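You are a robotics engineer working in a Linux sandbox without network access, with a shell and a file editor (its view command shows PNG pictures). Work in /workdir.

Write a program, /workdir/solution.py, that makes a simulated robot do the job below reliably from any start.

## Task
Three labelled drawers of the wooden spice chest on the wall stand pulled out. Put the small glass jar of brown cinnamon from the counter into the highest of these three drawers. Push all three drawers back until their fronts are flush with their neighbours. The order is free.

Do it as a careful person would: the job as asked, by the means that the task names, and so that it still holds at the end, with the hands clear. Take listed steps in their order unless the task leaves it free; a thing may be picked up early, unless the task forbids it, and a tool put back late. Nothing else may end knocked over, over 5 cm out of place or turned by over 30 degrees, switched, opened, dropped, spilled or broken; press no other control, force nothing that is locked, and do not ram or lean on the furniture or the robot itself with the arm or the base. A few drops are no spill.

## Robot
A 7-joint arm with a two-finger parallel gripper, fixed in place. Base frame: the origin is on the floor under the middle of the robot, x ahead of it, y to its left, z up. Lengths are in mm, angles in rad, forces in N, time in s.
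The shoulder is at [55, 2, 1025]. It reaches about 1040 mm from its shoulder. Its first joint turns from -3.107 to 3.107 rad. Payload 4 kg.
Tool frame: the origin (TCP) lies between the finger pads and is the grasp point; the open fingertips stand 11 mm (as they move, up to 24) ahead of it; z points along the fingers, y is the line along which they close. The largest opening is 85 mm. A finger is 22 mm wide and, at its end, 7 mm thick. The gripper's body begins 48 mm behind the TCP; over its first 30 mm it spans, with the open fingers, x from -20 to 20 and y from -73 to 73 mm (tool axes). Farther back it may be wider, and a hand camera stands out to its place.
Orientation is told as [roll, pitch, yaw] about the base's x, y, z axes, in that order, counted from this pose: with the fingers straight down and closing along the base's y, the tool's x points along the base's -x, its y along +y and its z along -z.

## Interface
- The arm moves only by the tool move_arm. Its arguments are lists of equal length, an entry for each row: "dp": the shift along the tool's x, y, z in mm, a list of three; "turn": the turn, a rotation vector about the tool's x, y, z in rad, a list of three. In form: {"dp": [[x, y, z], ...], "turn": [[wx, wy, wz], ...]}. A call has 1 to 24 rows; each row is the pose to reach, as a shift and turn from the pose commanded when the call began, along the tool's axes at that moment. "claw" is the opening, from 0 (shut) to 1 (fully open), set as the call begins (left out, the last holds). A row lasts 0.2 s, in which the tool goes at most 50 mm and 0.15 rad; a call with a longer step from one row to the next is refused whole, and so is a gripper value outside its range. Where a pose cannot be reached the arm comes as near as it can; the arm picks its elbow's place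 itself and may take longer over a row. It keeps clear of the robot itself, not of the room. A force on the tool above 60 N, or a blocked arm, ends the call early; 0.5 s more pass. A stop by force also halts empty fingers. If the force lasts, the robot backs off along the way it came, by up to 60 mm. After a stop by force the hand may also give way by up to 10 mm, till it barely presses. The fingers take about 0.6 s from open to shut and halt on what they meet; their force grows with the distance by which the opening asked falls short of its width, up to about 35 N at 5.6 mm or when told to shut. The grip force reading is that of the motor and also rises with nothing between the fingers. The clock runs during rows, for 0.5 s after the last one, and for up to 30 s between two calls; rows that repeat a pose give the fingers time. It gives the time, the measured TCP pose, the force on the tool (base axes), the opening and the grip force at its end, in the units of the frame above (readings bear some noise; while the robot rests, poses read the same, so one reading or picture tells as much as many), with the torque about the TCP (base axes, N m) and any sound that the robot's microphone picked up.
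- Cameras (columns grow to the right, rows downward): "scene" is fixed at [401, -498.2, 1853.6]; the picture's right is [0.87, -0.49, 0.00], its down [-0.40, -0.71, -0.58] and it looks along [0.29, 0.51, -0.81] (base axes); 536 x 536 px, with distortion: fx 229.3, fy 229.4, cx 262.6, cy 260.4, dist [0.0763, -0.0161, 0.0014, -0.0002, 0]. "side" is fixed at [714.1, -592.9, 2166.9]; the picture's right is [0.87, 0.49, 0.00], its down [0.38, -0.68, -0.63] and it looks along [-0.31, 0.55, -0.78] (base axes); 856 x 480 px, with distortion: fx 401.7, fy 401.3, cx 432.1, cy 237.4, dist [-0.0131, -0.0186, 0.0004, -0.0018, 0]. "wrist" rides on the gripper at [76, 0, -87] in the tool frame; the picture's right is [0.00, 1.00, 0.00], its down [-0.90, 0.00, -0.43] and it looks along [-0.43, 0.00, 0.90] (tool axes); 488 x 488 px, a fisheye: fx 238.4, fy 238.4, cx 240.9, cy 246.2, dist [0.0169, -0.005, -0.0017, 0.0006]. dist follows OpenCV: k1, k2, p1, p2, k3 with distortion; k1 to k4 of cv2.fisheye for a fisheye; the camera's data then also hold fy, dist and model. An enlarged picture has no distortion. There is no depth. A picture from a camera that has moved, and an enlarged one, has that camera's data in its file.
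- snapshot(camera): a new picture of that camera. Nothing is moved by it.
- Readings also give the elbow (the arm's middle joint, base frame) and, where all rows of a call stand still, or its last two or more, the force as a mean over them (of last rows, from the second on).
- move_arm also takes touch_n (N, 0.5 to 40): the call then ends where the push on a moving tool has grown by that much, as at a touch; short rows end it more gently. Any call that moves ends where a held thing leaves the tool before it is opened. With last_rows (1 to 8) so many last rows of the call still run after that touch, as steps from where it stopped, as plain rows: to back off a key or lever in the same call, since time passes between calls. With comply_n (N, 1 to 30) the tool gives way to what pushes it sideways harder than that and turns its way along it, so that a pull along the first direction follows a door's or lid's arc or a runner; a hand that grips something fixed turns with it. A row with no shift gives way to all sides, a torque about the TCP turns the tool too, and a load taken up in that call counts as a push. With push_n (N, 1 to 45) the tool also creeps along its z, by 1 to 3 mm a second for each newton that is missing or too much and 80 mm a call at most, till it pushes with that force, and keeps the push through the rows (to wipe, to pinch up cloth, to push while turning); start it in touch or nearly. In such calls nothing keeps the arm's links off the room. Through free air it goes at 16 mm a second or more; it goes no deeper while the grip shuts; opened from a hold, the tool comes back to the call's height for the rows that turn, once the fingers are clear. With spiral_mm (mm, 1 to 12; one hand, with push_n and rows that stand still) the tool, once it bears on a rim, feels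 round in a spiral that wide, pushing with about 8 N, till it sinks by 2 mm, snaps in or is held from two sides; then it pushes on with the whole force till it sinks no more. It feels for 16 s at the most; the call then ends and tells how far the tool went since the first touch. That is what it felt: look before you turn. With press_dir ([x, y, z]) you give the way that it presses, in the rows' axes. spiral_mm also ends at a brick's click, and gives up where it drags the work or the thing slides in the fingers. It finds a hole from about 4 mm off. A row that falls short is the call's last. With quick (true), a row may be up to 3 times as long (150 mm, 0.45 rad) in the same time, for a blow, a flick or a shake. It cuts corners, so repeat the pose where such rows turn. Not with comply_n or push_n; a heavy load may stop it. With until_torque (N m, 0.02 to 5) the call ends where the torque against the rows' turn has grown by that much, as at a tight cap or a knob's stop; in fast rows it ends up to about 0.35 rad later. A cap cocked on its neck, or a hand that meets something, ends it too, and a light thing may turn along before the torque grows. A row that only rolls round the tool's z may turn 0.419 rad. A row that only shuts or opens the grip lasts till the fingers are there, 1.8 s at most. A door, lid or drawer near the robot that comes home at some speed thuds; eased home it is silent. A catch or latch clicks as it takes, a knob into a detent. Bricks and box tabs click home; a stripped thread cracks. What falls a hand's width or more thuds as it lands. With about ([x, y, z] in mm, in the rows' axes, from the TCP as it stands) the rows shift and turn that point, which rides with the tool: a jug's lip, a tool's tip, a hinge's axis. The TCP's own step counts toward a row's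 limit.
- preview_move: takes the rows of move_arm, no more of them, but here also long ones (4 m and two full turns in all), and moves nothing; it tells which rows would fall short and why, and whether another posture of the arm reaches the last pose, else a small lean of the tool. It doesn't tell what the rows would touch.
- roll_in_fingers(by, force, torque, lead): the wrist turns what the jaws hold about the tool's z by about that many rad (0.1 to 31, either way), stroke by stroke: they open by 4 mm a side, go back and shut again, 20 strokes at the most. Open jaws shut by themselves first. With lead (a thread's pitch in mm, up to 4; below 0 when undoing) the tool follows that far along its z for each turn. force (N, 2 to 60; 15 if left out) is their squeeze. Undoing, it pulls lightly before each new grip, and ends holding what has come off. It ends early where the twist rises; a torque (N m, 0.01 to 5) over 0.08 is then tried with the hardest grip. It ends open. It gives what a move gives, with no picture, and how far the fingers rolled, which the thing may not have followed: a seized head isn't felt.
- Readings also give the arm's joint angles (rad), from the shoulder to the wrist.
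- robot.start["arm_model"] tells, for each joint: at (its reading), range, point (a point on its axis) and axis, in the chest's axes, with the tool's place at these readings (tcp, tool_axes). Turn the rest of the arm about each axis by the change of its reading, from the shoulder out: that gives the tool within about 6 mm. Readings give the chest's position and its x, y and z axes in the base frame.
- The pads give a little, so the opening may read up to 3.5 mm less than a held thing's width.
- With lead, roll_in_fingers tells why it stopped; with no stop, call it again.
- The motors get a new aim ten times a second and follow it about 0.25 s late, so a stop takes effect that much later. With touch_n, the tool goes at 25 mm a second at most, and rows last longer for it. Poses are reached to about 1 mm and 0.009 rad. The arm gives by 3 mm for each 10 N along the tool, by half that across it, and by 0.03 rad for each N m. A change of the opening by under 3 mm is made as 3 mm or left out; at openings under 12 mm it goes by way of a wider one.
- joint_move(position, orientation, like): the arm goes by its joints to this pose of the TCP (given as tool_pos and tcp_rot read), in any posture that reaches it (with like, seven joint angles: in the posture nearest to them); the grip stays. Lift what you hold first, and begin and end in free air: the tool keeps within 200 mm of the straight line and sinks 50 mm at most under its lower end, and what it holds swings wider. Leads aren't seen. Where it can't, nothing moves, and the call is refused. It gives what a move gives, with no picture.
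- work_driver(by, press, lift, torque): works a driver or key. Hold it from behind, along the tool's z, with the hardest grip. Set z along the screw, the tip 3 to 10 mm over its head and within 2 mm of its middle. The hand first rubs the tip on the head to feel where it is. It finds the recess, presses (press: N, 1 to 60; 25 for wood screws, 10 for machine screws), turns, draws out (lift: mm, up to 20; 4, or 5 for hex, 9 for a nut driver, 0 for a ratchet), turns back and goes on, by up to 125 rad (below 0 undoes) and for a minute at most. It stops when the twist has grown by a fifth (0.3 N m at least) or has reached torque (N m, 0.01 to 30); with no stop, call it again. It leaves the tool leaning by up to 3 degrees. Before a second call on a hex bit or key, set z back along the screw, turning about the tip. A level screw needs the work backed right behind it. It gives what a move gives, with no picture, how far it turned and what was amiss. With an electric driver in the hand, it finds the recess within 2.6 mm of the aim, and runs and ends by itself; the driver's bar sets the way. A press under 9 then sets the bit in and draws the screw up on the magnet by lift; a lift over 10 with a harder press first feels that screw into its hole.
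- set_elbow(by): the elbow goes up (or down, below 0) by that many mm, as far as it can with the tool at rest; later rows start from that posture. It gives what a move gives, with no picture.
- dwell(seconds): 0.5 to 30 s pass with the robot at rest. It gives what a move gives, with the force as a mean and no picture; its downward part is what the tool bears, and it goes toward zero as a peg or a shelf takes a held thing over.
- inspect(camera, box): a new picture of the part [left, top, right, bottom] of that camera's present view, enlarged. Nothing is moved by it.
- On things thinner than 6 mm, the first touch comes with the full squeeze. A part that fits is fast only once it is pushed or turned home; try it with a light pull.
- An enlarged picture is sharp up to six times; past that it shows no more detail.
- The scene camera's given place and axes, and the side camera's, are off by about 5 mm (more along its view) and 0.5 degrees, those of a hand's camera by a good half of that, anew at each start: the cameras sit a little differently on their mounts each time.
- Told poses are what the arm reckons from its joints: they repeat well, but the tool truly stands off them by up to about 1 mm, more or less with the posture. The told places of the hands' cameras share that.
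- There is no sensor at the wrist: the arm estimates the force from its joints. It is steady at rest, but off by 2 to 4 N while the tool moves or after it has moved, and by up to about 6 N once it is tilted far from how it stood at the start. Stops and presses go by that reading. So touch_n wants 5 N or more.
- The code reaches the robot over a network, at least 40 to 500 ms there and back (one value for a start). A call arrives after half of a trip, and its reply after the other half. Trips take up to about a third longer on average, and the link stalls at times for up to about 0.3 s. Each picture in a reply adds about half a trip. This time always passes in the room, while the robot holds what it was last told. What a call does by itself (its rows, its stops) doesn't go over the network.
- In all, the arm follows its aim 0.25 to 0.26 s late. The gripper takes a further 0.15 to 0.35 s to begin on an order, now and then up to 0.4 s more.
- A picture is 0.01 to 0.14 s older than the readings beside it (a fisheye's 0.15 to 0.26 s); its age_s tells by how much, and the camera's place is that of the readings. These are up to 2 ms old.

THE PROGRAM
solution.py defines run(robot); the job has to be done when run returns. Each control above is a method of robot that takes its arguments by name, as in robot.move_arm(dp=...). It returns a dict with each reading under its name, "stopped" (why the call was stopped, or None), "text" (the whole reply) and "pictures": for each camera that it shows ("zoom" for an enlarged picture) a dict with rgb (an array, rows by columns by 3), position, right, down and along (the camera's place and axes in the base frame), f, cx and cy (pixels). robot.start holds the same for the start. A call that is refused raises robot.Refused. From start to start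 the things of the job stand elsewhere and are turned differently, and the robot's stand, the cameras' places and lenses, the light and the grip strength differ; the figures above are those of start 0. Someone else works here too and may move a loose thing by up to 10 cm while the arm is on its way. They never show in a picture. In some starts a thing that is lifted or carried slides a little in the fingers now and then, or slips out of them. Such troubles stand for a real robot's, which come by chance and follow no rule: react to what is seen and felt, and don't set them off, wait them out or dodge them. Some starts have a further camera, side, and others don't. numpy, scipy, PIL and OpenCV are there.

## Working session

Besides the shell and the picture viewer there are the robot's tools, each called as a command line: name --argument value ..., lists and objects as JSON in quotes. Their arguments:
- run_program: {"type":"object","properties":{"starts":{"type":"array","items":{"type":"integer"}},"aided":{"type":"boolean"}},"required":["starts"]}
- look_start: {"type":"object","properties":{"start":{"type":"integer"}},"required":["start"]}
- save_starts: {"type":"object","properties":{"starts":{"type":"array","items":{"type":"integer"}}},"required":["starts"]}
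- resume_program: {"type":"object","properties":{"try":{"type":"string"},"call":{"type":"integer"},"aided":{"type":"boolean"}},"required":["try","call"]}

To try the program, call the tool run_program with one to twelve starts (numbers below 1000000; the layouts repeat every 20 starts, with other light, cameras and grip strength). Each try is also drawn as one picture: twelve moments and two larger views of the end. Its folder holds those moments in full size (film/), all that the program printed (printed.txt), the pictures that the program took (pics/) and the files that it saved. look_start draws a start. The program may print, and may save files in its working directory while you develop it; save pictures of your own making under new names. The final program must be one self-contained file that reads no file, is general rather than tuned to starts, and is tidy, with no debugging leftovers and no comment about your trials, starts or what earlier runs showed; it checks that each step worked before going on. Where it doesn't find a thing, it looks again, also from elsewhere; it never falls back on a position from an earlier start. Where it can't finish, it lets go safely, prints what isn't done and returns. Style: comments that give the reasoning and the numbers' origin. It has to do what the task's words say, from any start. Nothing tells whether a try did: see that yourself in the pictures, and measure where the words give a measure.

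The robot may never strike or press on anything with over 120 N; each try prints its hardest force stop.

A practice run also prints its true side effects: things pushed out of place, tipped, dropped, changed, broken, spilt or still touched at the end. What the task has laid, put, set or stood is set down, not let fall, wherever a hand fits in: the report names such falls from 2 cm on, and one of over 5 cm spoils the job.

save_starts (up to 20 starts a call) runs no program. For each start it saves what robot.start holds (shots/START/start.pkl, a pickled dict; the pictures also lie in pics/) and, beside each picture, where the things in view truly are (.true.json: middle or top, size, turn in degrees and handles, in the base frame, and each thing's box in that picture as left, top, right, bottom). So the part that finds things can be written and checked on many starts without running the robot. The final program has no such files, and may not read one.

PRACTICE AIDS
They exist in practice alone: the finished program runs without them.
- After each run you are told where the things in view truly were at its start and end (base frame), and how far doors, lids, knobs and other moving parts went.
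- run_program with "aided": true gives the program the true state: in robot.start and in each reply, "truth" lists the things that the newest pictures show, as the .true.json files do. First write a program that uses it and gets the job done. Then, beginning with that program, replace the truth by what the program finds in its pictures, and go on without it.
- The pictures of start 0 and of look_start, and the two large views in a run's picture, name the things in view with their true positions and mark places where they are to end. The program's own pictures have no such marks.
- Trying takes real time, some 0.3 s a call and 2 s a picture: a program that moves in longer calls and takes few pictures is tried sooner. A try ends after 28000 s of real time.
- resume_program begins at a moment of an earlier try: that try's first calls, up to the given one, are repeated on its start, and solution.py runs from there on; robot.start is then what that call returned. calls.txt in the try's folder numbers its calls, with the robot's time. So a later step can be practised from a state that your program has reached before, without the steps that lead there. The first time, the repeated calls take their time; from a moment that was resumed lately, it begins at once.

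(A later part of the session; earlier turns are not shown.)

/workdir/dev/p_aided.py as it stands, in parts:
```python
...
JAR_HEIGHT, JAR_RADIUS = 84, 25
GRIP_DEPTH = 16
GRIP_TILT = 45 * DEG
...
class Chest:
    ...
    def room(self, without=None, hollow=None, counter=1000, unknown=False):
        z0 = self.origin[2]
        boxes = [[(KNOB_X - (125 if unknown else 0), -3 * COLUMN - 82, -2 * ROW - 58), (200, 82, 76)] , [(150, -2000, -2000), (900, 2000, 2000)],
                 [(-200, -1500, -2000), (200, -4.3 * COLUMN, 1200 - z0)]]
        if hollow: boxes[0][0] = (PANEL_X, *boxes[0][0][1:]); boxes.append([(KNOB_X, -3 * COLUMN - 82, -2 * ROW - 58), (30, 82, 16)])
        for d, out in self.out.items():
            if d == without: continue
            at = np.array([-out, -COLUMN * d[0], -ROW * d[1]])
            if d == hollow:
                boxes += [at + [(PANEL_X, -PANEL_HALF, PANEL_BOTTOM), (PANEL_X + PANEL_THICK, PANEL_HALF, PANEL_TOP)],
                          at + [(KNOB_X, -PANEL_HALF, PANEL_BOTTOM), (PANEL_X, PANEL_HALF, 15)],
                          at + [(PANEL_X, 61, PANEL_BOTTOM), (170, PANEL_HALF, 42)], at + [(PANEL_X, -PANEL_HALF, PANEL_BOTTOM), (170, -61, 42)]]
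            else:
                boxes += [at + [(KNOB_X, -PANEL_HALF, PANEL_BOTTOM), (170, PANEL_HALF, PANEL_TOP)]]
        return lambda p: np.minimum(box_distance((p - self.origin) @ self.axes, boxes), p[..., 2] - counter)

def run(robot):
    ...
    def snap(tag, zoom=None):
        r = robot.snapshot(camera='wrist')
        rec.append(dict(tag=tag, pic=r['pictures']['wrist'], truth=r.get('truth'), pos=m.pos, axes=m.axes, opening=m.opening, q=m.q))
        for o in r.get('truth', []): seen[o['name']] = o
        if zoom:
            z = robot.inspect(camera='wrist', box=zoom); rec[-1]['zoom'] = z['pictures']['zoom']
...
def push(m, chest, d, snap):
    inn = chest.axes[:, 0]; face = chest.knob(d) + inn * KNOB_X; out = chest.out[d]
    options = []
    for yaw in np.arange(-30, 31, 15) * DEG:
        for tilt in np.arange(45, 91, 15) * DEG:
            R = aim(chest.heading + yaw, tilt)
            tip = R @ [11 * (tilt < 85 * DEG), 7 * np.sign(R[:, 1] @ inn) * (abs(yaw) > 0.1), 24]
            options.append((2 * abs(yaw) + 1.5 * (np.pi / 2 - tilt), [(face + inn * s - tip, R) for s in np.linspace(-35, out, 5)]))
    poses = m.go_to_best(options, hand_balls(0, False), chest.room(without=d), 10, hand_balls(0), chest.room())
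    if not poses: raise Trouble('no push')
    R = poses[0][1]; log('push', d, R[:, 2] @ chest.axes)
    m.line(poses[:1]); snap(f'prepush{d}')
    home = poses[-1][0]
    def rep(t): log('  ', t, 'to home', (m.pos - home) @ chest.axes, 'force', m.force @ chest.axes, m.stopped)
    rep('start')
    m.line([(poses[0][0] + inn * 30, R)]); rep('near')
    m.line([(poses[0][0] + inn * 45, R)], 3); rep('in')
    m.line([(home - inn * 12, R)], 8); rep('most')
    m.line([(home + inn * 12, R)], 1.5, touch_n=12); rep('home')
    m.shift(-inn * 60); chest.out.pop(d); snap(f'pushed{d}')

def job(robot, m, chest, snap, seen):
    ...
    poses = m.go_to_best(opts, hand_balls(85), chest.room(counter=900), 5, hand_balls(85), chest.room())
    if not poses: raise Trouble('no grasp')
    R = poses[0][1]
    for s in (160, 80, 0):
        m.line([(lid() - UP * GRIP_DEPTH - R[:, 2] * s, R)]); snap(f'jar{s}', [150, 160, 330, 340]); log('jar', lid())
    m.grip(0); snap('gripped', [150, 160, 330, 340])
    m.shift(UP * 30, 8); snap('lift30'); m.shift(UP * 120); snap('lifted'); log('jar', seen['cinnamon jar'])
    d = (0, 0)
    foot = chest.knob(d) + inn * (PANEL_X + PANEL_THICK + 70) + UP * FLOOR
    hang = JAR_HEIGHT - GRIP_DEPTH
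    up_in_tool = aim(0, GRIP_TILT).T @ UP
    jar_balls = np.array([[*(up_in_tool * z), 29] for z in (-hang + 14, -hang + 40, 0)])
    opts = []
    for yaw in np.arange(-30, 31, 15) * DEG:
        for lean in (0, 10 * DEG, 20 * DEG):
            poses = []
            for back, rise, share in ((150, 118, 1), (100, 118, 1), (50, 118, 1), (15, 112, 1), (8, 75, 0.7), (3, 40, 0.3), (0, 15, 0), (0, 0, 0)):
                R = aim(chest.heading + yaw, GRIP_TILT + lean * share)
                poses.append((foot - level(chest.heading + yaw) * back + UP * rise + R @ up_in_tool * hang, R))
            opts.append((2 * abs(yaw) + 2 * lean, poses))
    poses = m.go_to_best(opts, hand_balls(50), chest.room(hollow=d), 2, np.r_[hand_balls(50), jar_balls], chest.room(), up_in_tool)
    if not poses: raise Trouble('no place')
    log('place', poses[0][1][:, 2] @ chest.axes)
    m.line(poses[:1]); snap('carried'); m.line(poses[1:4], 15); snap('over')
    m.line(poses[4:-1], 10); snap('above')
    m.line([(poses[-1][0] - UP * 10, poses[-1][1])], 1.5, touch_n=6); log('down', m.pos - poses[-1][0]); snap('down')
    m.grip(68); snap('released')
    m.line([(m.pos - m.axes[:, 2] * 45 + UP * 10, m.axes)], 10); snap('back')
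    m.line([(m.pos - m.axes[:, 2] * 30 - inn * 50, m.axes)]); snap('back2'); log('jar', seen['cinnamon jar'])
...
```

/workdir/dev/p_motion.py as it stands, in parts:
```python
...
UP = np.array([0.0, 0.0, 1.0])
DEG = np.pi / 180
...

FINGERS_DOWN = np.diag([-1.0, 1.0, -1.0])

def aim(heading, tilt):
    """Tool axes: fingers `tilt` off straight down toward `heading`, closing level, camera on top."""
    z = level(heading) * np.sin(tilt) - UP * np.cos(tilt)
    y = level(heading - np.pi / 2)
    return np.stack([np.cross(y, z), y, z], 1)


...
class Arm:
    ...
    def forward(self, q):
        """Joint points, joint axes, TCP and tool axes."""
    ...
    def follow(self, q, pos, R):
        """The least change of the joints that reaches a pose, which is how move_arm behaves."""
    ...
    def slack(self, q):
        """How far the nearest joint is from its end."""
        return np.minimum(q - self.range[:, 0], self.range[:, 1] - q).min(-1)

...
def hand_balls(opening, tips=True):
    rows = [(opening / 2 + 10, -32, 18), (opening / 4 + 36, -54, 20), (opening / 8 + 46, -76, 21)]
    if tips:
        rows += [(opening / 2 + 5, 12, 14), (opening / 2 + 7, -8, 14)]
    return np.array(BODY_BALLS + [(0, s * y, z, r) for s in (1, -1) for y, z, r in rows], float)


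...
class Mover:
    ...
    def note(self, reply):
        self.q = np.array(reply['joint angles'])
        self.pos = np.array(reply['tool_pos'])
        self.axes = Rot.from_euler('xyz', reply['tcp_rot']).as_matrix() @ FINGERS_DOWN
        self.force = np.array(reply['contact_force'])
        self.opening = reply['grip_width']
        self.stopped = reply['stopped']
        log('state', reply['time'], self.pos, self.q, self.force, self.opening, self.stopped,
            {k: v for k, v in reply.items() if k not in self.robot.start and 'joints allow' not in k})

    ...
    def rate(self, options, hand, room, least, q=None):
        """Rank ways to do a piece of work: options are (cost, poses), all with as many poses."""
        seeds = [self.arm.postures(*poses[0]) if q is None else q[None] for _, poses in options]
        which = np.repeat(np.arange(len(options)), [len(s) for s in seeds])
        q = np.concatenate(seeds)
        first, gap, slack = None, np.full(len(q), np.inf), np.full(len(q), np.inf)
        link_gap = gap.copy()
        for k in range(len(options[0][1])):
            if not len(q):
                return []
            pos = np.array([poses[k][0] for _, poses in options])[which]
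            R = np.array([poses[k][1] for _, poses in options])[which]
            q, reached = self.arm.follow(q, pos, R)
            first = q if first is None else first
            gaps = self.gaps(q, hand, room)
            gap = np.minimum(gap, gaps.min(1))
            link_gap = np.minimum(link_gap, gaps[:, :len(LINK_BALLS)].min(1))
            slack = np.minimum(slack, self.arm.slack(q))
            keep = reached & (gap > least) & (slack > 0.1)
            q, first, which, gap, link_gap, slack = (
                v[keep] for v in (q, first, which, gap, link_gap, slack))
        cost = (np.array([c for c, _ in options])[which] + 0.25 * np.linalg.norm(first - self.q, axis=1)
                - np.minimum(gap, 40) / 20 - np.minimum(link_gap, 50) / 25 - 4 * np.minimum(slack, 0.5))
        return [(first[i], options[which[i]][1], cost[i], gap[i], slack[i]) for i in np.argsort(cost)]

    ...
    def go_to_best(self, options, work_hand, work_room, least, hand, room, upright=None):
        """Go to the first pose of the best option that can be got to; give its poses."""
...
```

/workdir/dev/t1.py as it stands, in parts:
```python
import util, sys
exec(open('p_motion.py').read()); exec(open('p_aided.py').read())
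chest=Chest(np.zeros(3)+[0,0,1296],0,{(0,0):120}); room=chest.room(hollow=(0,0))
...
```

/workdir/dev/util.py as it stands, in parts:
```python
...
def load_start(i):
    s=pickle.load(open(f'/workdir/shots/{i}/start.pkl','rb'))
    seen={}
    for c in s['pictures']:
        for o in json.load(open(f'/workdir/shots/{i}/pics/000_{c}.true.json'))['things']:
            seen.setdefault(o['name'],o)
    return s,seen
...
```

```bash
cd /workdir/dev; sed -i 's/(30, 82, 16)\])/(30, 82, -46)])/; s/chest.room(hollow=d), 2,/chest.room(hollow=d), -2,/; s/PANEL_THICK + 70)/PANEL_THICK + 66)/; s/^GRIP_DEPTH = 16/GRIP_DEPTH = 18/' p_aided.py
cat > fake.py <<'EOF'
import util, sys, time, io, contextlib, os
import numpy as np
def make(ns,i):
    s,seen=util.load_start(i); s=dict(s); s['truth']=list(seen.values())
    arm=ns['Arm'](s); Rot=ns['Rot']; FD=ns['FINGERS_DOWN']
    class F:
        class Refused(Exception): pass
        start=s; q=np.array(s['joint angles']); w=85; t=0; trace=[]
        def rep(self):
            _,_,p,R=arm.forward(self.q)
            return {'time':self.t,'joint angles':self.q.tolist(),'tool_pos':p[0].tolist(),'tcp_rot':Rot.from_matrix(R[0]@FD).as_euler('xyz').tolist(),'contact_force':[0,0,0],'grip_width':self.w,'stopped':None}
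        def joint_move(self,position,orientation,like):
            self.t+=1+np.abs(like-self.q).max()*1.5; self.q=np.array(like); return self.rep()
        def move_arm(self,dp,turn,claw=None,touch_n=None):
            _,_,p,R=arm.forward(self.q)
            if touch_n: dp=dp[:len(dp)//2+1]
            for d,t in zip(dp,turn):
                q,ok=arm.follow(self.q[None],p[0]+R[0]@d,R[0]@Rot.from_rotvec(t).as_matrix()); self.q=q[0]
                if not ok[0] or arm.slack(self.q)<0: print('FAKE: short',self.q)
            if claw is not None: self.w=claw*85
            self.t+=0.5+0.2*len(dp); return self.rep()
        def snapshot(self,camera): return {'pictures':{camera:None},'truth':[]}
        def inspect(self,camera,box): return {'pictures':{'zoom':None}}
    return F()
if __name__=='__main__':
    ns={}; exec(open('p_motion.py').read()+open('p_aided.py').read(),ns)
    for i in map(int,sys.argv[1:]):
        f=make(ns,i); b=io.StringIO(); t=time.time()
        try:
            with contextlib.redirect_stdout(b): ns['run'](f)
            e='ok'
        except ns['Trouble'] as x: e=x
        L=b.getvalue().splitlines()
        print(i,e,round(f.t),'cpu',round(time.time()-t),'|',' '.join(l.replace('np.float64','') for l in L if l.startswith(('gap','look','push','place','FAKE')))[:400])
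        print('     ',[(l.split()[1], *[round(float(v),1) for v in __import__('re').findall(r'64\((-?[\d.]+)',l)[1:]]) for l in L if l.startswith('ranked')],[tuple(l.split()[2:4]) for l in L if l.startswith('route')])
EOF
(python3 fake.py 0 1 2 3 4 5 6 7 8 9 > f1.txt 2>&1 & OMP_NUM_THREADS=1 python3 fake.py 10 11 12 13 14 15 16 17 18 19 > f2.txt 2>&1; wait); cat f1.txt f2.txt | tr -d "'" | sed 's/\([0-9]\.[0-9][0-9]\)[0-9]*/\1/g'
```

```text
0 ok 88 cpu 1 | gap 68.10 gap 68.10 look [ 0.87  0.   -0.5 ] push (1, 2) [ 0.87 -0.   -0.5 ] push (2, 1) [ 0.97 -0.   -0.26] place [ 0.82 -0.   -0.57] push (0, 0) [ 0.97 -0.   -0.26]
      [(1190, 64.2, 0.6), (222, 23.2, 0.3), (782, 38.9, 0.5), (1412, 101.6, 1.0), (277, 10.5, 0.5), (48, 4.6, 0.6), (254, 38.9, 0.5), (1434, 54.5, 0.6)] [(4.93, 0.0), (1.83, 0.0), (2.18, 0.0), (1.51, 0.0), (2.27, 0.0), (3.27, 0.0), (2.62, 0.0), (1.4, 0.0)]
1 no place 50 cpu 1 | gap -66.14 gap 1.06 look [ 0.71  0.   -0.71] push (1, 2) [ 0.71  0.   -0.71] push (2, 1) [ 0.87  0.   -0.5 ]
      [(470, 52.1, 0.5), (24, 13.1, 0.1), (321, 36.0, 0.3), (1150, 79.9, 0.7), (202, 10.5, 0.5), (0,)] [(3.46, 0.0), (1.17, 0.0), (1.04, 0.0), (1.81, 0.0), (2.15, 0.0)]
2 ok 97 cpu 1 | gap 102.25 gap 102.25 look [ 0.84  0.22 -0.5 ] push (1, 2) [ 0.84 -0.48 -0.26] push (2, 1) [ 0.87 -0.   -0.5 ] place [ 0.79  0.21 -0.57] push (0, 0) [ 0.97 -0.   -0.26]
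      [(913, 64.8, 0.6), (121, 29.8, 0.5), (421, 36.0, 0.5), (1180, 83.0, 0.6), (285, 10.5, 0.5), (22, -0.1, 0.3), (174, 38.9, 0.4), (1028, 70.7, 0.5)] [(3.61, 0.0), (3.74, 0.0), (2.83, 0.0), (2.09, 0.0), (1.71, 0.0), (3.74, 0.0), (2.73, 0.0), (1.43, 0.0)]
3 ok 83 cpu 1 | gap -89.00 gap 30.00 look [ 0.87 -0.   -0.5 ] push (1, 2) [ 0.71  0.   -0.71] push (2, 1) [ 0.87  0.   -0.5 ] place [ 0.68  0.18 -0.71] push (0, 0) [ 0.93  0.25 -0.26]
      [(636, 41.9, 0.6), (33, 13.2, 0.1), (450, 36.0, 0.4), (1289, 70.7, 0.7), (328, 10.5, 0.4), (11, -0.0, 0.3), (90, 36.2, 0.3), (809, 63.8, 0.6)] [(3.82, 0.0), (1.34, 0.0), (1.01, 0.0), (1.24, 0.0), (0.92, 0.0), (2.87, 0.0), (2.44, 0.0), (1.38, 0.0)]
4 ok 92 cpu 2 | gap -13.56 gap 30.0 look [ 0.71  0.   -0.71] push (1, 2) [ 0.71  0.   -0.71] push (2, 1) [ 0.87  0.   -0.5 ] place [ 0.68  0.18 -0.71] push (0, 0) [ 0.97  0.   -0.26]
      [(692, 46.7, 0.5), (45, 13.2, 0.2), (465, 36.0, 0.3), (1214, 61.5, 0.6), (355, 10.5, 0.6), (21, -0.0, 0.2), (179, 33.5, 0.5), (831, 66.2, 0.6)] [(13.31, 7.0), (6.28, 0.0), (1.56, 0.0), (0.86, 0.0), (1.26, 0.0), (1.46, 0.0), (3.02, 0.0), (3.03, 0.0), (1.5, 0.0)]
5 ok 83 cpu 1 | gap -98.07 gap 30.00 look [ 0.87 -0.   -0.5 ] push (1, 2) [ 0.71  0.   -0.71] push (2, 1) [ 0.87  0.   -0.5 ] place [ 0.68  0.18 -0.71] push (0, 0) [ 0.93  0.25 -0.26]
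      [(636, 42.0, 0.6), (33, 13.2, 0.1), (453, 36.0, 0.4), (1290, 70.5, 0.7), (223, 10.5, 0.4), (10, -0.0, 0.3), (92, 36.2, 0.3), (809, 63.9, 0.6)] [(3.84, 0.0), (1.34, 0.0), (1.01, 0.0), (1.24, 0.0), (1.05, 0.0), (2.62, 0.0), (2.44, 0.0), (1.38, 0.0)]
6 ok 87 cpu 1 | gap 70.57 gap 70.57 look [ 0.87  0.   -0.5 ] push (1, 2) [ 0.87 -0.   -0.5 ] push (2, 1) [ 0.97 -0.   -0.26] place [ 0.82 -0.   -0.57] push (0, 0) [ 0.97 -0.   -0.26]
      [(1191, 64.1, 0.6), (222, 23.2, 0.3), (779, 38.9, 0.5), (1410, 101.6, 1.0), (286, 10.6, 0.7), (49, 4.6, 0.6), (256, 38.9, 0.5), (1435, 54.4, 0.6)] [(4.76, 0.0), (1.83, 0.0), (2.18, 0.0), (1.51, 0.0), (1.21, 0.0), (2.76, 0.0), (2.62, 0.0), (1.4, 0.0)]
7 ok 85 cpu 1 | gap 84.55 gap 84.55 look [ 0.87 -0.   -0.5 ] push (1, 2) [ 0.97 -0.   -0.26] push (2, 1) [ 0.97 -0.   -0.26] place [ 0.91 -0.   -0.42] push (0, 0) [ 0.97 -0.   -0.26]
      [(1255, 95.7, 0.6), (259, 38.9, 0.1), (725, 38.9, 0.5), (1401, 71.7, 0.9), (332, 10.5, 0.5), (63, 4.6, 0.3), (251, 38.9, 0.6), (1524, 53.5, 0.6)] [(2.66, 0.0), (2.53, 0.0), (1.87, 0.0), (1.82, 0.0), (1.59, 0.0), (3.13, 0.0), (2.63, 0.0), (1.24, 0.0)]
8 ok 88 cpu 1 | gap 13.54 gap 19.88 look [ 0.93  0.25 -0.26] push (1, 2) [ 0.71  0.   -0.71] push (2, 1) [ 0.87  0.   -0.5 ] place [ 0.79  0.21 -0.57] push (0, 0) [ 0.93  0.25 -0.26]
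      [(482, 65.7, 0.5), (29, 13.1, 0.1), (426, 36.0, 0.5), (1365, 54.2, 0.9), (238, 10.5, 0.5), (26, -0.0, 0.5), (125, 36.2, 0.3), (670, 57.0, 0.6)] [(3.49, 0.0), (2.16, 0.0), (1.26, 0.0), (1.89, 0.0), (2.44, 0.0), (3.15, 0.0), (3.12, 0.0), (1.58, 0.0)]
9 ok 98 cpu 2 | gap 73.31 gap 73.31 look [ 0.87 -0.   -0.5 ] push (1, 2) [ 0.71  0.   -0.71] push (2, 1) [ 0.87  0.   -0.5 ] place [ 0.82  0.   -0.57] push (0, 0) [ 0.97  0.   -0.26]
      [(1007, 68.1, 0.5), (101, 13.2, 0.3), (634, 36.0, 0.4), (1284, 82.8, 0.6), (343, 10.5, 0.6), (127, 4.6, 0.4), (398, 38.9, 0.5), (1266, 81.3, 0.5)] [(15.76, 12.1), (6.54, 0.0), (1.39, 0.0), (1.46, 0.0), (1.38, 0.0), (1.11, 0.0), (5.4, 0.0), (2.64, 0.0), (1.66, 0.0)]
<string>:362: UserWarning: Gimbal lock detected. Setting third angle to zero since it is not possible to uniquely determine all angles.
<string>:253: UserWarning: Gimbal lock detected. Setting third angle to zero since it is not possible to uniquely determine all angles.
<string>:289: UserWarning: Gimbal lock detected. Setting third angle to zero since it is not possible to uniquely determine all angles.
10 ok 90 cpu 1 | gap 65.20 gap 65.20 look [ 0.71 -0.   -0.71] push (1, 2) [ 0.71  0.   -0.71] push (2, 1) [ 0.97  0.   -0.26] place [ 0.82  0.   -0.57] push (0, 0) [ 0.97  0.   -0.26]
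      [(1306, 89.1, 0.5), (291, 13.1, 0.5), (751, 39.0, 0.4), (1388, 83.9, 0.5), (320, 10.5, 0.5), (177, 4.6, 0.6), (539, 38.9, 0.5), (1604, 58.4, 0.5)] [(4.26, 0.0), (1.52, 0.0), (1.71, 0.0), (2.09, 0.0), (0.98, 0.0), (3.05, 0.0), (2.83, 0.0), (1.42, 0.0)]
11 ok 91 cpu 1 | gap 82.21 gap 82.21 look [ 0.87  0.   -0.5 ] push (1, 2) [ 0.87  0.   -0.5 ] push (2, 1) [ 0.97  0.   -0.26] place [ 0.91  0.   -0.42] push (0, 0) [ 1.  0. -0.]
      [(1573, 57.3, 0.6), (366, 23.2, 0.3), (826, 38.9, 0.4), (1351, 71.3, 0.5), (198, 10.5, 0.4), (123, 4.5, 0.3), (582, 38.0, 0.5), (1940, 56.3, 0.5)] [(3.45, 0.0), (2.97, 0.0), (1.51, 0.0), (2.36, 0.0), (2.56, 0.0), (3.65, 0.0), (2.66, 0.0), (1.59, 0.0)]
12 ok 83 cpu 1 | gap 92.48 gap 92.48 look [ 0.87  0.   -0.5 ] push (1, 2) [ 0.71 -0.   -0.71] push (2, 1) [ 0.87 -0.   -0.5 ] place [ 0.79  0.21 -0.57] push (0, 0) [ 0.97 -0.   -0.26]
      [(1029, 66.3, 0.5), (135, 13.1, 0.5), (614, 36.0, 0.6), (1365, 84.6, 0.7), (297, 10.5, 0.5), (27, -0.0, 0.5), (179, 38.9, 0.6), (1220, 58.6, 0.5)] [(2.87, 0.0), (3.17, 0.0), (2.64, 0.0), (1.59, 0.0), (1.01, 0.0), (2.73, 0.0), (2.66, 0.0), (1.37, 0.0)]
13 ok 89 cpu 1 | gap 65.97 gap 65.97 look [ 0.87 -0.   -0.5 ] push (1, 2) [ 0.97  0.   -0.26] push (2, 1) [ 1.  0. -0.] place [ 0.82  0.   -0.57] push (0, 0) [ 0.97  0.   -0.26]
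      [(1648, 62.2, 0.6), (417, 38.9, 0.1), (802, 38.0, 0.4), (1435, 76.8, 0.8), (303, 10.5, 0.6), (208, 4.6, 0.4), (685, 38.9, 0.5), (1978, 52.9, 0.6)] [(3.29, 0.0), (3.88, 0.0), (1.38, 0.0), (1.98, 0.0), (1.38, 0.0), (2.48, 0.0), (2.75, 0.0), (1.37, 0.0)]
14 ok 91 cpu 2 | gap 65.38 gap 65.38 look [ 0.84  0.22 -0.5 ] push (1, 2) [ 0.71  0.   -0.71] push (2, 1) [ 0.87  0.   -0.5 ] place [ 0.82  0.   -0.57] push (0, 0) [ 1.  0. -0.]
      [(1259, 51.1, 0.5), (209, 13.1, 0.5), (705, 36.0, 0.5), (1189, 79.7, 0.5), (339, 10.5, 0.4), (132, 4.6, 0.4), (441, 38.0, 0.5), (1600, 60.3, 0.4)] [(15.06, 12.7), (16.61, 15.5), (16.68, 15.5), (4.71, 0.0), (1.9, 0.0), (2.2, 0.0), (1.91, 0.0), (2.19, 0.0), (3.76, 0.0), (2.48, 0.0), (1.72, 0.0)]
15 ok 88 cpu 1 | gap 66.71 gap 66.71 look [ 0.71 -0.   -0.71] push (1, 2) [ 0.71  0.   -0.71] push (2, 1) [ 0.97  0.   -0.26] place [ 0.82  0.   -0.57] push (0, 0) [ 0.97  0.   -0.26]
      [(1308, 88.8, 0.5), (291, 13.1, 0.5), (749, 39.0, 0.4), (1382, 83.6, 0.5), (280, 10.5, 0.5), (177, 4.6, 0.6), (543, 38.9, 0.5), (1602, 58.1, 0.5)] [(4.17, 0.0), (1.52, 0.0), (1.71, 0.0), (2.09, 0.0), (1.61, 0.0), (3.05, 0.0), (2.98, 0.0), (1.42, 0.0)]
16 ok 87 cpu 1 | gap 51.23 gap 51.23 look [ 0.87 -0.   -0.5 ] push (1, 2) [ 0.71  0.   -0.71] push (2, 1) [ 0.87  0.   -0.5 ] place [ 0.79  0.21 -0.57] push (0, 0) [ 0.97  0.   -0.26]
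      [(773, 61.6, 0.6), (54, 13.1, 0.2), (541, 36.0, 0.5), (1410, 59.5, 0.8), (350, 10.6, 0.6), (56, -0.0, 0.6), (277, 38.9, 0.4), (1035, 49.4, 0.5)] [(3.6, 0.0), (1.22, 0.0), (0.84, 0.0), (1.47, 0.0), (1.31, 0.0), (3.53, 0.0), (3.14, 0.0), (2.16, 0.0)]
17 ok 81 cpu 1 | gap 18.99 gap 30.02 look [ 0.87 -0.   -0.5 ] push (1, 2) [ 0.71  0.   -0.71] push (2, 1) [ 0.97  0.   -0.26] place [ 0.82  0.   -0.57] push (0, 0) [ 0.97  0.   -0.26]
      [(1440, 81.5, 0.7), (301, 13.1, 0.5), (768, 38.9, 0.5), (1422, 102.5, 1.0), (348, 10.5, 0.5), (208, 4.6, 0.5), (637, 38.9, 0.4), (1762, 51.1, 0.6)] [(3.31, 0.0), (1.48, 0.0), (2.55, 0.0), (1.39, 0.0), (1.38, 0.0), (2.71, 0.0), (2.56, 0.0), (1.54, 0.0)]
18 ok 85 cpu 1 | gap 64.33 gap 64.33 look [ 0.87 -0.   -0.5 ] push (1, 2) [ 0.71  0.   -0.71] push (2, 1) [ 0.87  0.   -0.5 ] place [ 0.79  0.21 -0.57] push (0, 0) [ 0.97  0.   -0.26]
      [(773, 61.5, 0.6), (55, 13.1, 0.2), (537, 36.0, 0.5), (1410, 59.4, 0.8), (320, 10.5, 0.5), (56, -0.0, 0.6), (277, 38.9, 0.4), (1036, 49.3, 0.5)] [(3.6, 0.0), (1.22, 0.0), (0.84, 0.0), (1.47, 0.0), (0.96, 0.0), (3.08, 0.0), (3.14, 0.0), (2.16, 0.0)]
19 ok 90 cpu 1 | gap 22.05 gap 22.05 FAKE: short [-0.05 -0.    0.04  1.59  0.    1.55 -3.06] look [ 0.87 -0.   -0.5 ] push (1, 2) [ 0.71  0.   -0.71] push (2, 1) [ 0.87  0.   -0.5 ] place [ 0.82  0.   -0.57] push (0, 0) [ 0.97  0.   -0.26]
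      [(1008, 56.9, 0.5), (101, 13.2, 0.3), (634, 36.0, 0.4), (1284, 82.7, 0.6), (321, 10.5, 0.6), (128, 4.6, 0.4), (399, 38.9, 0.5), (1268, 81.2, 0.5)] [(3.62, 0.0), (1.23, 0.0), (1.19, 0.0), (1.38, 0.0), (1.09, 0.0), (5.42, 0.0), (2.72, 0.0), (1.66, 0.0)]
```

```bash
cd /workdir/dev; python3 - <<'EOF'
s=open('p_aided.py').read()
a=s.index("    for yaw in np.arange(-30, 31, 15) * DEG:\n        for lean"); b=s.index("    poses = m.go_to_best(opts, hand_balls(50)")
s=s[:a]+'''    import itertools
    for yaw, swing, lean, far in itertools.product(np.array([0, 7, 14, -7, -14]) * DEG, np.array([0, 20, -20]) * DEG, np.array([0, 10, 20]) * DEG, (40, 110)):
        poses = []
        for back, rise, share in ((far, 120, 1), (far * 0.7, 120, 1), (far * 0.4, 118, 1), (12, 112, 1), (8, 75, 0.7), (3, 40, 0.3), (0, 15, 0), (0, 0, 0)):
            R = aim(chest.heading + yaw + swing * share, GRIP_TILT + lean * share)
            poses.append((foot - inn * back + UP * rise + R @ up_in_tool * hang, R))
        opts.append((4 * abs(yaw) + abs(swing) + 2 * lean, poses))
'''+s[b:]
s=s.replace("np.arange(45, 91, 15) * DEG","np.array([45, 58, 70, 82]) * DEG")
open('p_aided.py','w').write(s)
s=open('p_motion.py').read()
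s=s.replace("- np.minimum(gap, 40) / 20 -","- 0.6 * np.sqrt(np.clip(gap + 3, 0, 35)) -")
open('p_motion.py','w').write(s)
EOF
python3 fake.py 1 3 8 11 2>&1 | tr -d "'" | sed 's/\([0-9]\.[0-9][0-9]\)[0-9]*/\1/g'; cat p_motion.py p_aided.py > ../solution.py
```

```text
1 ok 92 cpu 1 | gap -66.14 gap 1.06 look [ 0.82  0.22 -0.53] push (1, 2) [ 0.71  0.   -0.71] push (2, 1) [ 0.85  0.   -0.53] place [ 0.73  0.37 -0.57] push (0, 0) [ 0.81  0.47 -0.34]
      [(515, 48.1, 0.5), (26, 13.1, 0.1), (348, 35.3, 0.3), (1150, 79.9, 0.7), (202, 10.5, 0.5), (258, 4.8, 0.5), (42, 29.3, 0.4), (654, 52.2, 0.5)] [(4.86, 0.0), (1.75, 0.0), (1.16, 0.0), (1.71, 0.0), (2.15, 0.0), (4.29, 0.0), (3.25, 0.0), (1.8, 0.0)]
3 ok 87 cpu 1 | gap -89.00 gap 30.00 look [ 0.85 -0.   -0.53] push (1, 2) [ 0.71  0.   -0.71] push (2, 1) [ 0.85  0.   -0.53] place [ 0.77  0.28 -0.57] push (0, 0) [ 0.91  0.24 -0.34]
      [(681, 46.6, 0.7), (33, 13.2, 0.1), (500, 35.3, 0.4), (1289, 70.7, 0.7), (328, 10.5, 0.4), (800, 4.6, 0.6), (113, 35.7, 0.4), (886, 63.8, 0.6)] [(3.76, 0.0), (1.33, 0.0), (0.99, 0.0), (1.44, 0.0), (0.92, 0.0), (3.88, 0.0), (2.28, 0.0), (1.48, 0.0)]
8 ok 84 cpu 1 | gap 13.54 gap 19.88 look [ 0.91  0.24 -0.34] push (1, 2) [ 0.71  0.   -0.71] push (2, 1) [ 0.85  0.   -0.53] place [ 0.77  0.28 -0.57] push (0, 0) [ 0.91  0.24 -0.34]
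      [(481, 53.7, 0.6), (43, 13.1, 0.1), (470, 35.3, 0.5), (1365, 50.9, 0.9), (238, 10.5, 0.5), (528, 4.6, 0.5), (131, 35.7, 0.4), (691, 57.0, 0.6)] [(3.45, 0.0), (1.8, 0.0), (1.13, 0.0), (1.31, 0.0), (1.11, 0.0), (3.39, 0.0), (2.85, 0.0), (1.83, 0.0)]
11 ok 84 cpu 2 | gap 82.21 gap 82.21 look [ 0.81  0.47 -0.34] push (1, 2) [ 0.94  0.   -0.34] push (2, 1) [ 0.94  0.   -0.34] place [ 0.91  0.   -0.42] push (0, 0) [ 0.85  0.   -0.53]
      [(1803, 100.1, 0.8), (414, 36.0, 0.1), (865, 38.4, 0.4), (1351, 82.9, 0.6), (198, 10.5, 0.4), (1135, 4.6, 0.3), (609, 35.3, 0.6), (2152, 70.7, 0.5)] [(1.83, 0.0), (2.55, 0.0), (0.87, 0.0), (1.55, 0.0), (1.52, 0.0), (3.67, 0.0), (2.33, 0.0), (1.09, 0.0)]
```

run_program --starts '[0,1,11]' --aided true

```text
start 0: the program ran to its end; ended at 115 s after 85 calls; force stops 0; side effects: none; picture: runs/007_start0/film.png
truly, at the start (base frame, mm): cinnamon jar middle [449.0, -414.0, 909.0], turned 128.0 degrees; cinnamon drawer middle [450.0, 485.0, 1290.0], slid to 120.0 (shut 0.0, open 125.0); sugar drawer middle [690.0, 301.0, 1182.0], slid to 80.0 (shut 0.0, open 125.0); walnut drawer middle [570.0, 393.0, 1074.0], slid to 100.0 (shut 0.0, open 125.0); walnut middle [584.0, 386.0, 1062.0], turned -43.0 degrees
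truly, at the end (base frame, mm): cinnamon jar middle [551.0, 585.0, 1305.0], turned -171.0 degrees; cinnamon drawer middle [534.0, 570.0, 1290.0], slid to -0.0 (shut 0.0, open 125.0); sugar drawer middle [747.0, 358.0, 1182.0], slid to -0.0 (shut 0.0, open 125.0); walnut drawer middle [641.0, 464.0, 1074.0], slid to -0.0 (shut 0.0, open 125.0); sage drawer middle [641.0, 464.0, 1182.0], slid to 0.0 (shut 0.0, open 125.0); mahlab drawer middle [747.0, 358.0, 1290.0], slid to 0.0 (shut 0.0, open 125.0); aniseed drawer middle [641.0, 464.0, 1290.0], slid to 0.0 (shut 0.0, open 125.0); sugar cube middle [735.0, 418.0, 1161.0], turned -28.0 degrees; sugar cube middle [753.0, 396.0, 1161.0], turned -25.0 degrees; bay leaf drawer middle [747.0, 358.0, 1074.0], slid to 0.0 (shut 0.0, open 125.0); walnut middle [655.0, 457.0, 1062.0], turned -43.0 degrees; walnut middle [616.0, 497.0, 1062.0], turned -58.0 degrees; tea drawer middle [853.0, 252.0, 1182.0], slid to -0.0 (shut 0.0, open 125.0); linden drawer middle [534.0, 570.0, 1182.0], slid to 0.0 (shut 0.0, open 125.0); soap drawer middle [853.0, 252.0, 1290.0], slid to 0.0 (shut 0.0, open 125.0); olive oil soap middle [858.0, 287.0, 1279.0], turned -45.0 degrees
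truly, parts that move: cinnamon drawer slides from 0 (shut) to 125 (open) mm: 120 at the start, -0 to 120 on the way, -0 at the end; sugar drawer slides from 0 (shut) to 125 (open) mm: 80 at the start, -0 to 80 on the way, -0 at the end; walnut drawer slides from 0 (shut) to 125 (open) mm: 100 at the start, -0 to 100 on the way, -0 at the end; mahlab drawer slides from 0 (shut) to 125 (open) mm: 0 at the start, 0 to 0 on the way, 0 at the end; aniseed drawer slides from 0 (shut) to 125 (open) mm: 0 at the start, 0 to 0 on the way, 0 at the end; sage drawer slides from 0 (shut) to 125 (open) mm: 0 at the start, 0 to 0 on the way, 0 at the end; linden drawer slides from 0 (shut) to 125 (open) mm: 0 at the start, 0 to 0 on the way, 0 at the end; garlic drawer slides from 0 (shut) to 125 (open) mm: 0 at the start, 0 to 0 on the way, 0 at the end
31  0.8   0.79  1.52 -0.44] [ 2.3 -0.3 -0.8] 0.0 None {'mean force': [2.48, -0.21, -0.83]}
ranked 248 (np.float64(-6.499577330783946), np.float64(38.385009765625), np.float64(0.60128549088761))
route 42.0 3.36 0.0 2.1058870539100996
state 91.5 [ 446.1  371.3 1475.5] [ 0.08  0.22 -1.3   0.8   0.79  1.37 -0.77] [ 0.9 -0.1  2.4] 0.0 None {}
state 93.8 [ 610.1  132.6 1324.3] [-0.48  0.42 -1.47  1.02  0.9   1.41 -0.73] [ 2.2 -1.6  1.3] 0.0 None {}
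state 96.1 [ 597.2 -154.2 1218.6] [-1.07  0.65 -1.72  1.24  1.07  1.48 -0.73] [ 4.1 -0.7  0.7] 0.0 None {}
state 99.4 [ 347.6  381.7 1294.1] [-0.38  0.63 -2.33  1.93  1.62  1.28 -1.36] [ 1.5 -0.1 -0.9] 0.0 None {}
push (0, 0) [ 0.94 -0.   -0.34]
state 100.9 [ 346.7  382.3 1293.5] [-0.37  0.62 -2.33  1.93  1.62  1.28 -1.36] [ 3.1  0.3 -0.9] 0.0 None {}
   start to home [-155.15    0.42   -0.37] force [ 2.4  -1.98 -0.9 ] None
state 102.0 [ 368.3  403.6 1293.9] [-0.32  0.62 -2.21  1.88  1.65  1.23 -1.34] [ 0.2 -1.3  1.3] 0.0 None {}
   near to home [-124.82    0.21    0.03] force [-0.78 -1.06  1.3 ] None
state 103.6 [ 378.1  412.8 1294.3] [-0.29  0.62 -2.16  1.85  1.66  1.2  -1.32] [-0.4 -3.9 -0.1] 0.0 None {}
   in to home [-111.38   -0.21    0.43] force [-3.04 -2.47 -0.1 ] None
state 106.8 [ 448.2  483.1 1294.2] [-0.05  0.67 -1.86  1.64  1.75  1.09 -1.24] [-0.1 -5.2  0. ] 0.0 None {}
   most to home [-12.11  -0.07   0.33] force [-3.75 -3.61  0.  ] None
state 109.8 [ 455.9  491.  1294.1] [-0.02  0.68 -1.82  1.61  1.76  1.08 -1.22] [-1.4 -3.9 -0.1] 0.0 stopped in row 12: the force on the tool changed by as much as was asked; the commanded pose now lies on the row's line, as far along as the tool got {'stopped in row 12': "the force on the tool changed by as much as was asked; the commanded pose now lies on the row's line, as far along as the tool got"}
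   home to home [-1.07  0.07  0.23] force [-3.75 -1.77 -0.1 ] stopped in row 12: the force on the tool changed by as much as was asked; the commanded pose now lies on the row's line, as far along as the tool got
state 111.2 [ 414.2  449.3 1294.6] [-0.18  0.62 -1.98  1.75  1.7   1.11 -1.29] [ 1.1 -0.4  0.5] 0.0 None {}
ranked 1596 (np.float64(-7.0632512992836265), np.float64(56.47248213335706), np.float64(0.6271460872347883))
route 1.27 1.27 0.0 1.2726266088116962
state 113.3 [ 474.3  319.1 1240.9] [-0.62  0.74 -2.14  1.83  1.42  1.02 -0.94] [1.5 2.  0.1] 0.0 None {}
state 115.1 [ 472.4  188.8 1225.7] [-1.03  0.89 -2.32  1.9   1.16  0.99 -0.6 ] [ 1.6 -0.2  1.7] 0.0 None {}

start 1: the program ran to its end; ended at 131 s after 87 calls; force stops 0; side effects: none; picture: runs/007_start1/film.png
truly, at the start (base frame, mm): cinnamon jar middle [-14.0, -518.0, 909.0], turned -110.0 degrees; cinnamon drawer middle [411.0, 175.0, 1290.0], slid to 120.0 (shut 0.0, open 125.0); sugar drawer middle [451.0, -125.0, 1182.0], slid to 80.0 (shut 0.0, open 125.0); walnut drawer middle [431.0, 25.0, 1074.0], slid to 100.0 (shut 0.0, open 125.0); sugar cube middle [454.0, -103.0, 1161.0], turned -84.0 degrees; sugar cube middle [456.0, -72.0, 1161.0], turned -102.0 degrees; sugar cube middle [483.0, -102.0, 1161.0], turned -70.0 degrees; sugar cube middle [486.0, -74.0, 1161.0], turned -73.0 degrees; bay leaf drawer middle [531.0, -125.0, 1074.0], slid to 0.0 (shut 0.0, open 125.0); walnut middle [436.0, 10.0, 1062.0], turned -88.0 degrees; tea drawer middle [531.0, -275.0, 1182.0], slid to -0.0 (shut 0.0, open 125.0); clove drawer middle [531.0, -275.0, 1074.0], slid to 0.0 (shut 0.0, open 125.0); walnut middle [488.0, 11.0, 1062.0], turned -107.0 degrees; mahlab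 drawer middle [531.0, -125.0, 1290.0], slid to 0.0 (shut 0.0, open 125.0); walnut middle [437.0, 66.0, 1062.0], turned -103.0 degrees; soap drawer middle [531.0, -275.0, 1290.0], slid to 0.0 (shut 0.0, open 125.0)
truly, at the end (base frame, mm): cinnamon jar middle [560.0, 176.0, 1305.0], turned 42.0 degrees; cinnamon drawer middle [531.0, 175.0, 1290.0], slid to -0.0 (shut 0.0, open 125.0); sugar drawer middle [531.0, -125.0, 1182.0], slid to -0.0 (shut 0.0, open 125.0); walnut drawer middle [531.0, 25.0, 1074.0], slid to -0.0 (shut 0.0, open 125.0); aniseed drawer middle [531.0, 25.0, 1290.0], slid to 0.0 (shut 0.0, open 125.0); mahlab drawer middle [531.0, -125.0, 1290.0], slid to 0.0 (shut 0.0, open 125.0); sage drawer middle [531.0, 25.0, 1182.0], slid to 0.0 (shut 0.0, open 125.0); sugar cube middle [536.0, -72.0, 1161.0], turned -102.0 degrees; sugar cube middle [534.0, -103.0, 1161.0], turned -84.0 degrees; sugar cube middle [566.0, -74.0, 1161.0], turned -73.0 degrees; sugar cube middle [563.0, -102.0, 1161.0], turned -70.0 degrees; bay leaf drawer middle [531.0, -125.0, 1074.0], slid to 0.0 (shut 0.0, open 125.0); walnut middle [536.0, 10.0, 1062.0], turned -88.0 degrees; soap drawer middle [531.0, -275.0, 1290.0], slid to 0.0 (shut 0.0, open 125.0); linden drawer middle [531.0, 175.0, 1182.0], slid to 0.0 (shut 0.0, open 125.0); tea drawer middle [531.0, -275.0, 1182.0], slid to -0.0 (shut 0.0, open 125.0)
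truly, parts that move: cinnamon drawer slides from 0 (shut) to 125 (open) mm: 120 at the start, -0 to 120 on the way, -0 at the end; sugar drawer slides from 0 (shut) to 125 (open) mm: 80 at the start, -0 to 80 on the way, -0 at the end; walnut drawer slides from 0 (shut) to 125 (open) mm: 100 at the start, -0 to 100 on the way, -0 at the end; bay leaf drawer slides from 0 (shut) to 125 (open) mm: 0 at the start, 0 to 0 on the way, 0 at the end; tea drawer slides from 0 (shut) to 125 (open) mm: -0 at the start, -0 to -0 on the way, -0 at the end; clove drawer slides from 0 (shut) to 125 (open) mm: 0 at the start, 0 to 0 on the way, 0 at the end; mahlab drawer slides from 0 (shut) to 125 (open) mm: 0 at the start, 0 to 0 on the way, 0 at the end; soap drawer slides from 0 (shut) to 125 (open) mm: 0 at the start, 0 to 0 on the way, 0 at the end
np.float64(-5.012216416320326), np.float64(29.330848693847656), np.float64(0.4269547525831663))
route 65.75 3.18 0.0 1.224104912127414
state 106.2 [ 378.4  -90.5 1346.6] [ 0.82 -0.67  0.84  1.49 -0.11  1.29 -0.37] [ 2.2 -0.1 -0.4] 0.0 None {}
state 108.2 [ 316.5   18.2 1345.1] [ 1.18 -0.82  0.43  1.55  0.27  1.39 -0.74] [ 2.5 -2.4 -0.6] 0.0 None {}
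state 109.5 [ 262.2   34.9 1391. ] [ 1.19 -0.98  0.24  1.63  0.29  1.26 -0.78] [ 3.2 -1.2 -1.6] 0.0 None {}
state 111.4 [ 276.5  106.7 1297.7] [ 1.42 -0.84  0.06  1.86  0.65  1.32 -1.  ] [ 1.9 -0.8  0.6] 0.0 None {}
state 113.5 [ 265.2  167.9 1293.6] [ 1.71 -0.72 -0.15  2.09  1.07  1.4  -1.3 ] [ 3.7 -0.9 -0.9] 0.0 None {}
push (0, 0) [ 0.81  0.47 -0.34]
state 114.4 [ 266.2  168.1 1293.7] [ 1.71 -0.72 -0.15  2.09  1.07  1.4  -1.3 ] [ 3.5 -0.4 -0.5] 0.0 None {}
   start to home [-154.51    0.2    -0.17] force [ 3.5 -0.4 -0.5] None
state 115.7 [ 295.8  167.3 1294.4] [ 1.73 -0.73 -0.04  2.1   1.13  1.35 -1.27] [ 2.3  0.8 -1.9] 0.0 None {}
   near to home [-124.91   -0.6     0.53] force [ 2.3  0.8 -1.9] None
state 117.4 [ 309.8  167.9 1294. ] [ 1.75 -0.74  0.01  2.1   1.15  1.32 -1.23] [ 0.2  0.2 -1.6] 0.0 None {}
   in to home [-110.91   -0.      0.13] force [ 0.2  0.2 -1.6] None
state 120.8 [ 409.4  167.7 1293.8] [ 1.86 -0.79  0.37  2.07  1.32  1.15 -1.12] [ 2.1  0.1 -0.7] 0.0 None {}
   most to home [-11.31  -0.2   -0.07] force [ 2.1  0.1 -0.7] None
state 124.1 [ 422.2  167.9 1294. ] [ 1.87 -0.79  0.42  2.06  1.33  1.12 -1.09] [-2.1 -1.4 -2.2] 0.0 stopped in row 13: the force on the tool changed by as much as was asked; the commanded pose now lies on the row's line, as far along as the tool got {'stopped in row 13': "the force on the tool changed by as much as was asked; the commanded pose now lies on the row's line, as far along as the tool got"}
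   home to home [ 1.49 -0.    0.13] force [-2.1 -1.4 -2.2] stopped in row 13: the force on the tool changed by as much as was asked; the commanded pose now lies on the row's line, as far along as the tool got
state 125.5 [ 362.8  168.1 1294.1] [ 1.79 -0.77  0.2   2.1   1.24  1.22 -1.18] [ 3.8  0.  -1.7] 0.0 None {}
ranked 654 (np.float64(-6.725534837274518), np.float64(52.19171142578125), np.float64(0.5358280799249411))
route 1.72 1.72 0.0 1.7159212458110755
state 128.3 [ 336.5    1.6 1269.3] [ 1.19 -0.81  0.13  1.94  0.83  1.36 -0.79] [ 4.   2.  -1.2] 0.0 None {}
state 130.7 [ 231.7  -49.7 1270.8] [ 0.57 -0.86  0.06  1.78  0.4   1.5  -0.4 ] [ 3.7  1.6 -1.2] 0.0 None {}

start 11: the program ran to its end; ended at 117 s after 81 calls; force stops 0; side effects: none; picture: runs/007_start11/film.png
truly, at the start (base frame, mm): cinnamon jar middle [26.0, -469.0, 909.0], turned 126.0 degrees; cinnamon drawer middle [711.0, 175.0, 1290.0], slid to 120.0 (shut 0.0, open 125.0); sugar drawer middle [751.0, -125.0, 1182.0], slid to 80.0 (shut 0.0, open 125.0); walnut drawer middle [731.0, 25.0, 1074.0], slid to 100.0 (shut 0.0, open 125.0); walnut middle [737.0, 66.0, 1062.0], turned -103.0 degrees; sugar cube middle [756.0, -72.0, 1161.0], turned -102.0 degrees; sugar cube middle [754.0, -103.0, 1161.0], turned -84.0 degrees; sugar cube middle [786.0, -74.0, 1161.0], turned -73.0 degrees; sugar cube middle [783.0, -102.0, 1161.0], turned -70.0 degrees; walnut middle [788.0, 11.0, 1062.0], turned -107.0 degrees; walnut middle [787.0, 62.0, 1062.0], turned -99.0 degrees
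truly, at the end (base frame, mm): cinnamon jar middle [842.0, 175.0, 1305.0], turned -107.0 degrees; cinnamon drawer middle [831.0, 175.0, 1290.0], slid to -0.0 (shut 0.0, open 125.0); sugar drawer middle [831.0, -125.0, 1182.0], slid to -0.0 (shut 0.0, open 125.0); walnut drawer middle [831.0, 25.0, 1074.0], slid to -0.0 (shut 0.0, open 125.0); sage drawer middle [831.0, 25.0, 1182.0], slid to 0.0 (shut 0.0, open 125.0); sugar cube middle [836.0, -72.0, 1161.0], turned -102.0 degrees; sugar cube middle [834.0, -103.0, 1161.0], turned -84.0 degrees; aniseed drawer middle [831.0, 25.0, 1290.0], slid to 0.0 (shut 0.0, open 125.0); mahlab drawer middle [831.0, -125.0, 1290.0], slid to 0.0 (shut 0.0, open 125.0); sugar cube middle [866.0, -74.0, 1161.0], turned -73.0 degrees; sugar cube middle [863.0, -102.0, 1161.0], turned -70.0 degrees; bay leaf drawer middle [831.0, -125.0, 1074.0], slid to 0.0 (shut 0.0, open 125.0); walnut middle [837.0, 66.0, 1062.0], turned -103.0 degrees; linden drawer middle [831.0, 175.0, 1182.0], slid to 0.0 (shut 0.0, open 125.0); tea drawer middle [831.0, -275.0, 1182.0], slid to -0.0 (shut 0.0, open 125.0); soap drawer middle [831.0, -275.0, 1290.0], slid to 0.0 (shut 0.0, open 125.0)
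truly, parts that move: cinnamon drawer slides from 0 (shut) to 125 (open) mm: 120 at the start, -0 to 120 on the way, -0 at the end; sugar drawer slides from 0 (shut) to 125 (open) mm: 80 at the start, -0 to 80 on the way, -0 at the end; walnut drawer slides from 0 (shut) to 125 (open) mm: 100 at the start, -0 to 100 on the way, -0 at the end; sage drawer slides from 0 (shut) to 125 (open) mm: 0 at the start, 0 to 0 on the way, 0 at the end; bay leaf drawer slides from 0 (shut) to 125 (open) mm: 0 at the start, 0 to 0 on the way, 0 at the end; aniseed drawer slides from 0 (shut) to 125 (open) mm: 0 at the start, 0 to 0 on the way, 0 at the end; mahlab drawer slides from 0 (shut) to 125 (open) mm: 0 at the start, 0 to 0 on the way, 0 at the end; tea drawer slides from 0 (shut) to 125 (open) mm: -0 at the start, -0 to -0 on the way, -0 at the end
, 84.0], 'yaw': -107.0, 'tilt': 0, 'foot_top_z': [1263.0, 1347.0]}
state 93.0 [ 622.9  173.7 1414.7] [ 0.92  0.51  1.61  0.51 -0.85  1.65 -0.02] [ 0.9 -0.8 -0.2] 0.0 None {'mean force': [0.89, -0.84, -0.19]}
ranked 609 (np.float64(-6.272166079313067), np.float64(35.31980514526367), np.float64(0.5937544545078364))
route 38.21 2.16 0.0 1.715211654822105
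state 95.3 [ 556.   -69.8 1437. ] [ 0.99  0.47  2.11  0.84 -0.78  1.59 -0.04] [ 1.2 -0.5  0.5] 0.0 None {}
state 97.0 [ 537.3 -154.6 1368.3] [ 0.86  0.67  2.28  1.11 -0.87  1.53  0.06] [ 2.1 -2.5  1.4] 0.0 None {}
state 99.9 [ 565.5  175.  1299.5] [ 1.65  0.78  2.29  1.57 -1.09  1.14  0.47] [ 0.  -2.2  0.3] 0.0 None {}
push (0, 0) [ 0.85  0.   -0.53]
state 100.8 [ 565.6  174.8 1299.6] [ 1.65  0.78  2.29  1.57 -1.09  1.14  0.47] [-0.1 -2.3  0.2] 0.0 None {}
   start to home [-155.22   -0.2     0.21] force [-0.1 -2.3  0.2] None
state 102.1 [ 596.3  174.9 1299.1] [ 1.56  0.77  2.21  1.51 -1.1   1.11  0.46] [ 0.3 -1.8 -0.3] 0.0 None {}
   near to home [-124.52   -0.1    -0.29] force [ 0.3 -1.8 -0.3] None
state 103.8 [ 608.7  175.4 1299.1] [ 1.52  0.76  2.17  1.48 -1.11  1.11  0.44] [-4.9 -2.4 -0.3] 0.0 None {}
   in to home [-112.12    0.4    -0.29] force [-4.9 -2.4 -0.3] None
state 107.1 [ 708.7  175.3 1299.6] [ 1.19  0.77  1.9   1.22 -1.18  1.1   0.36] [-4.2 -1.5 -0.5] 0.0 None {}
   most to home [-12.12   0.3    0.21] force [-4.2 -1.5 -0.5] None
state 110.3 [ 719.9  175.2 1299.8] [ 1.16  0.77  1.87  1.19 -1.18  1.09  0.35] [-3.1 -1.4  0.2] 0.0 stopped in row 13: the force on the tool changed by as much as was asked; the commanded pose now lies on the row's line, as far along as the tool got {'stopped in row 13': "the force on the tool changed by as much as was asked; the commanded pose now lies on the row's line, as far along as the tool got"}
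   home to home [-0.92  0.2   0.41] force [-3.1 -1.4  0.2] stopped in row 13: the force on the tool changed by as much as was asked; the commanded pose now lies on the row's line, as far along as the tool got
state 111.8 [ 660.8  174.9 1299.3] [ 1.37  0.74  2.02  1.37 -1.14  1.07  0.41] [ 1.4 -1.6  1.1] 0.0 None {}
ranked 2152 (np.float64(-7.076826902641926), np.float64(70.73478698730469), np.float64(0.5446266252643108))
route 1.22 1.22 0.0 1.218324195378496
state 114.2 [ 594.9   31.2 1261.2] [ 1.35  0.68  2.23  1.68 -1.22  1.18  0.84] [ 0.6 -1.3 -0.2] 0.0 None {}
state 116.4 [ 518.   -49.9 1225.9] [ 1.3   0.65  2.47  1.99 -1.35  1.34  1.29] [ 1.1 -1.7  0.8] 0.0 None {}
```

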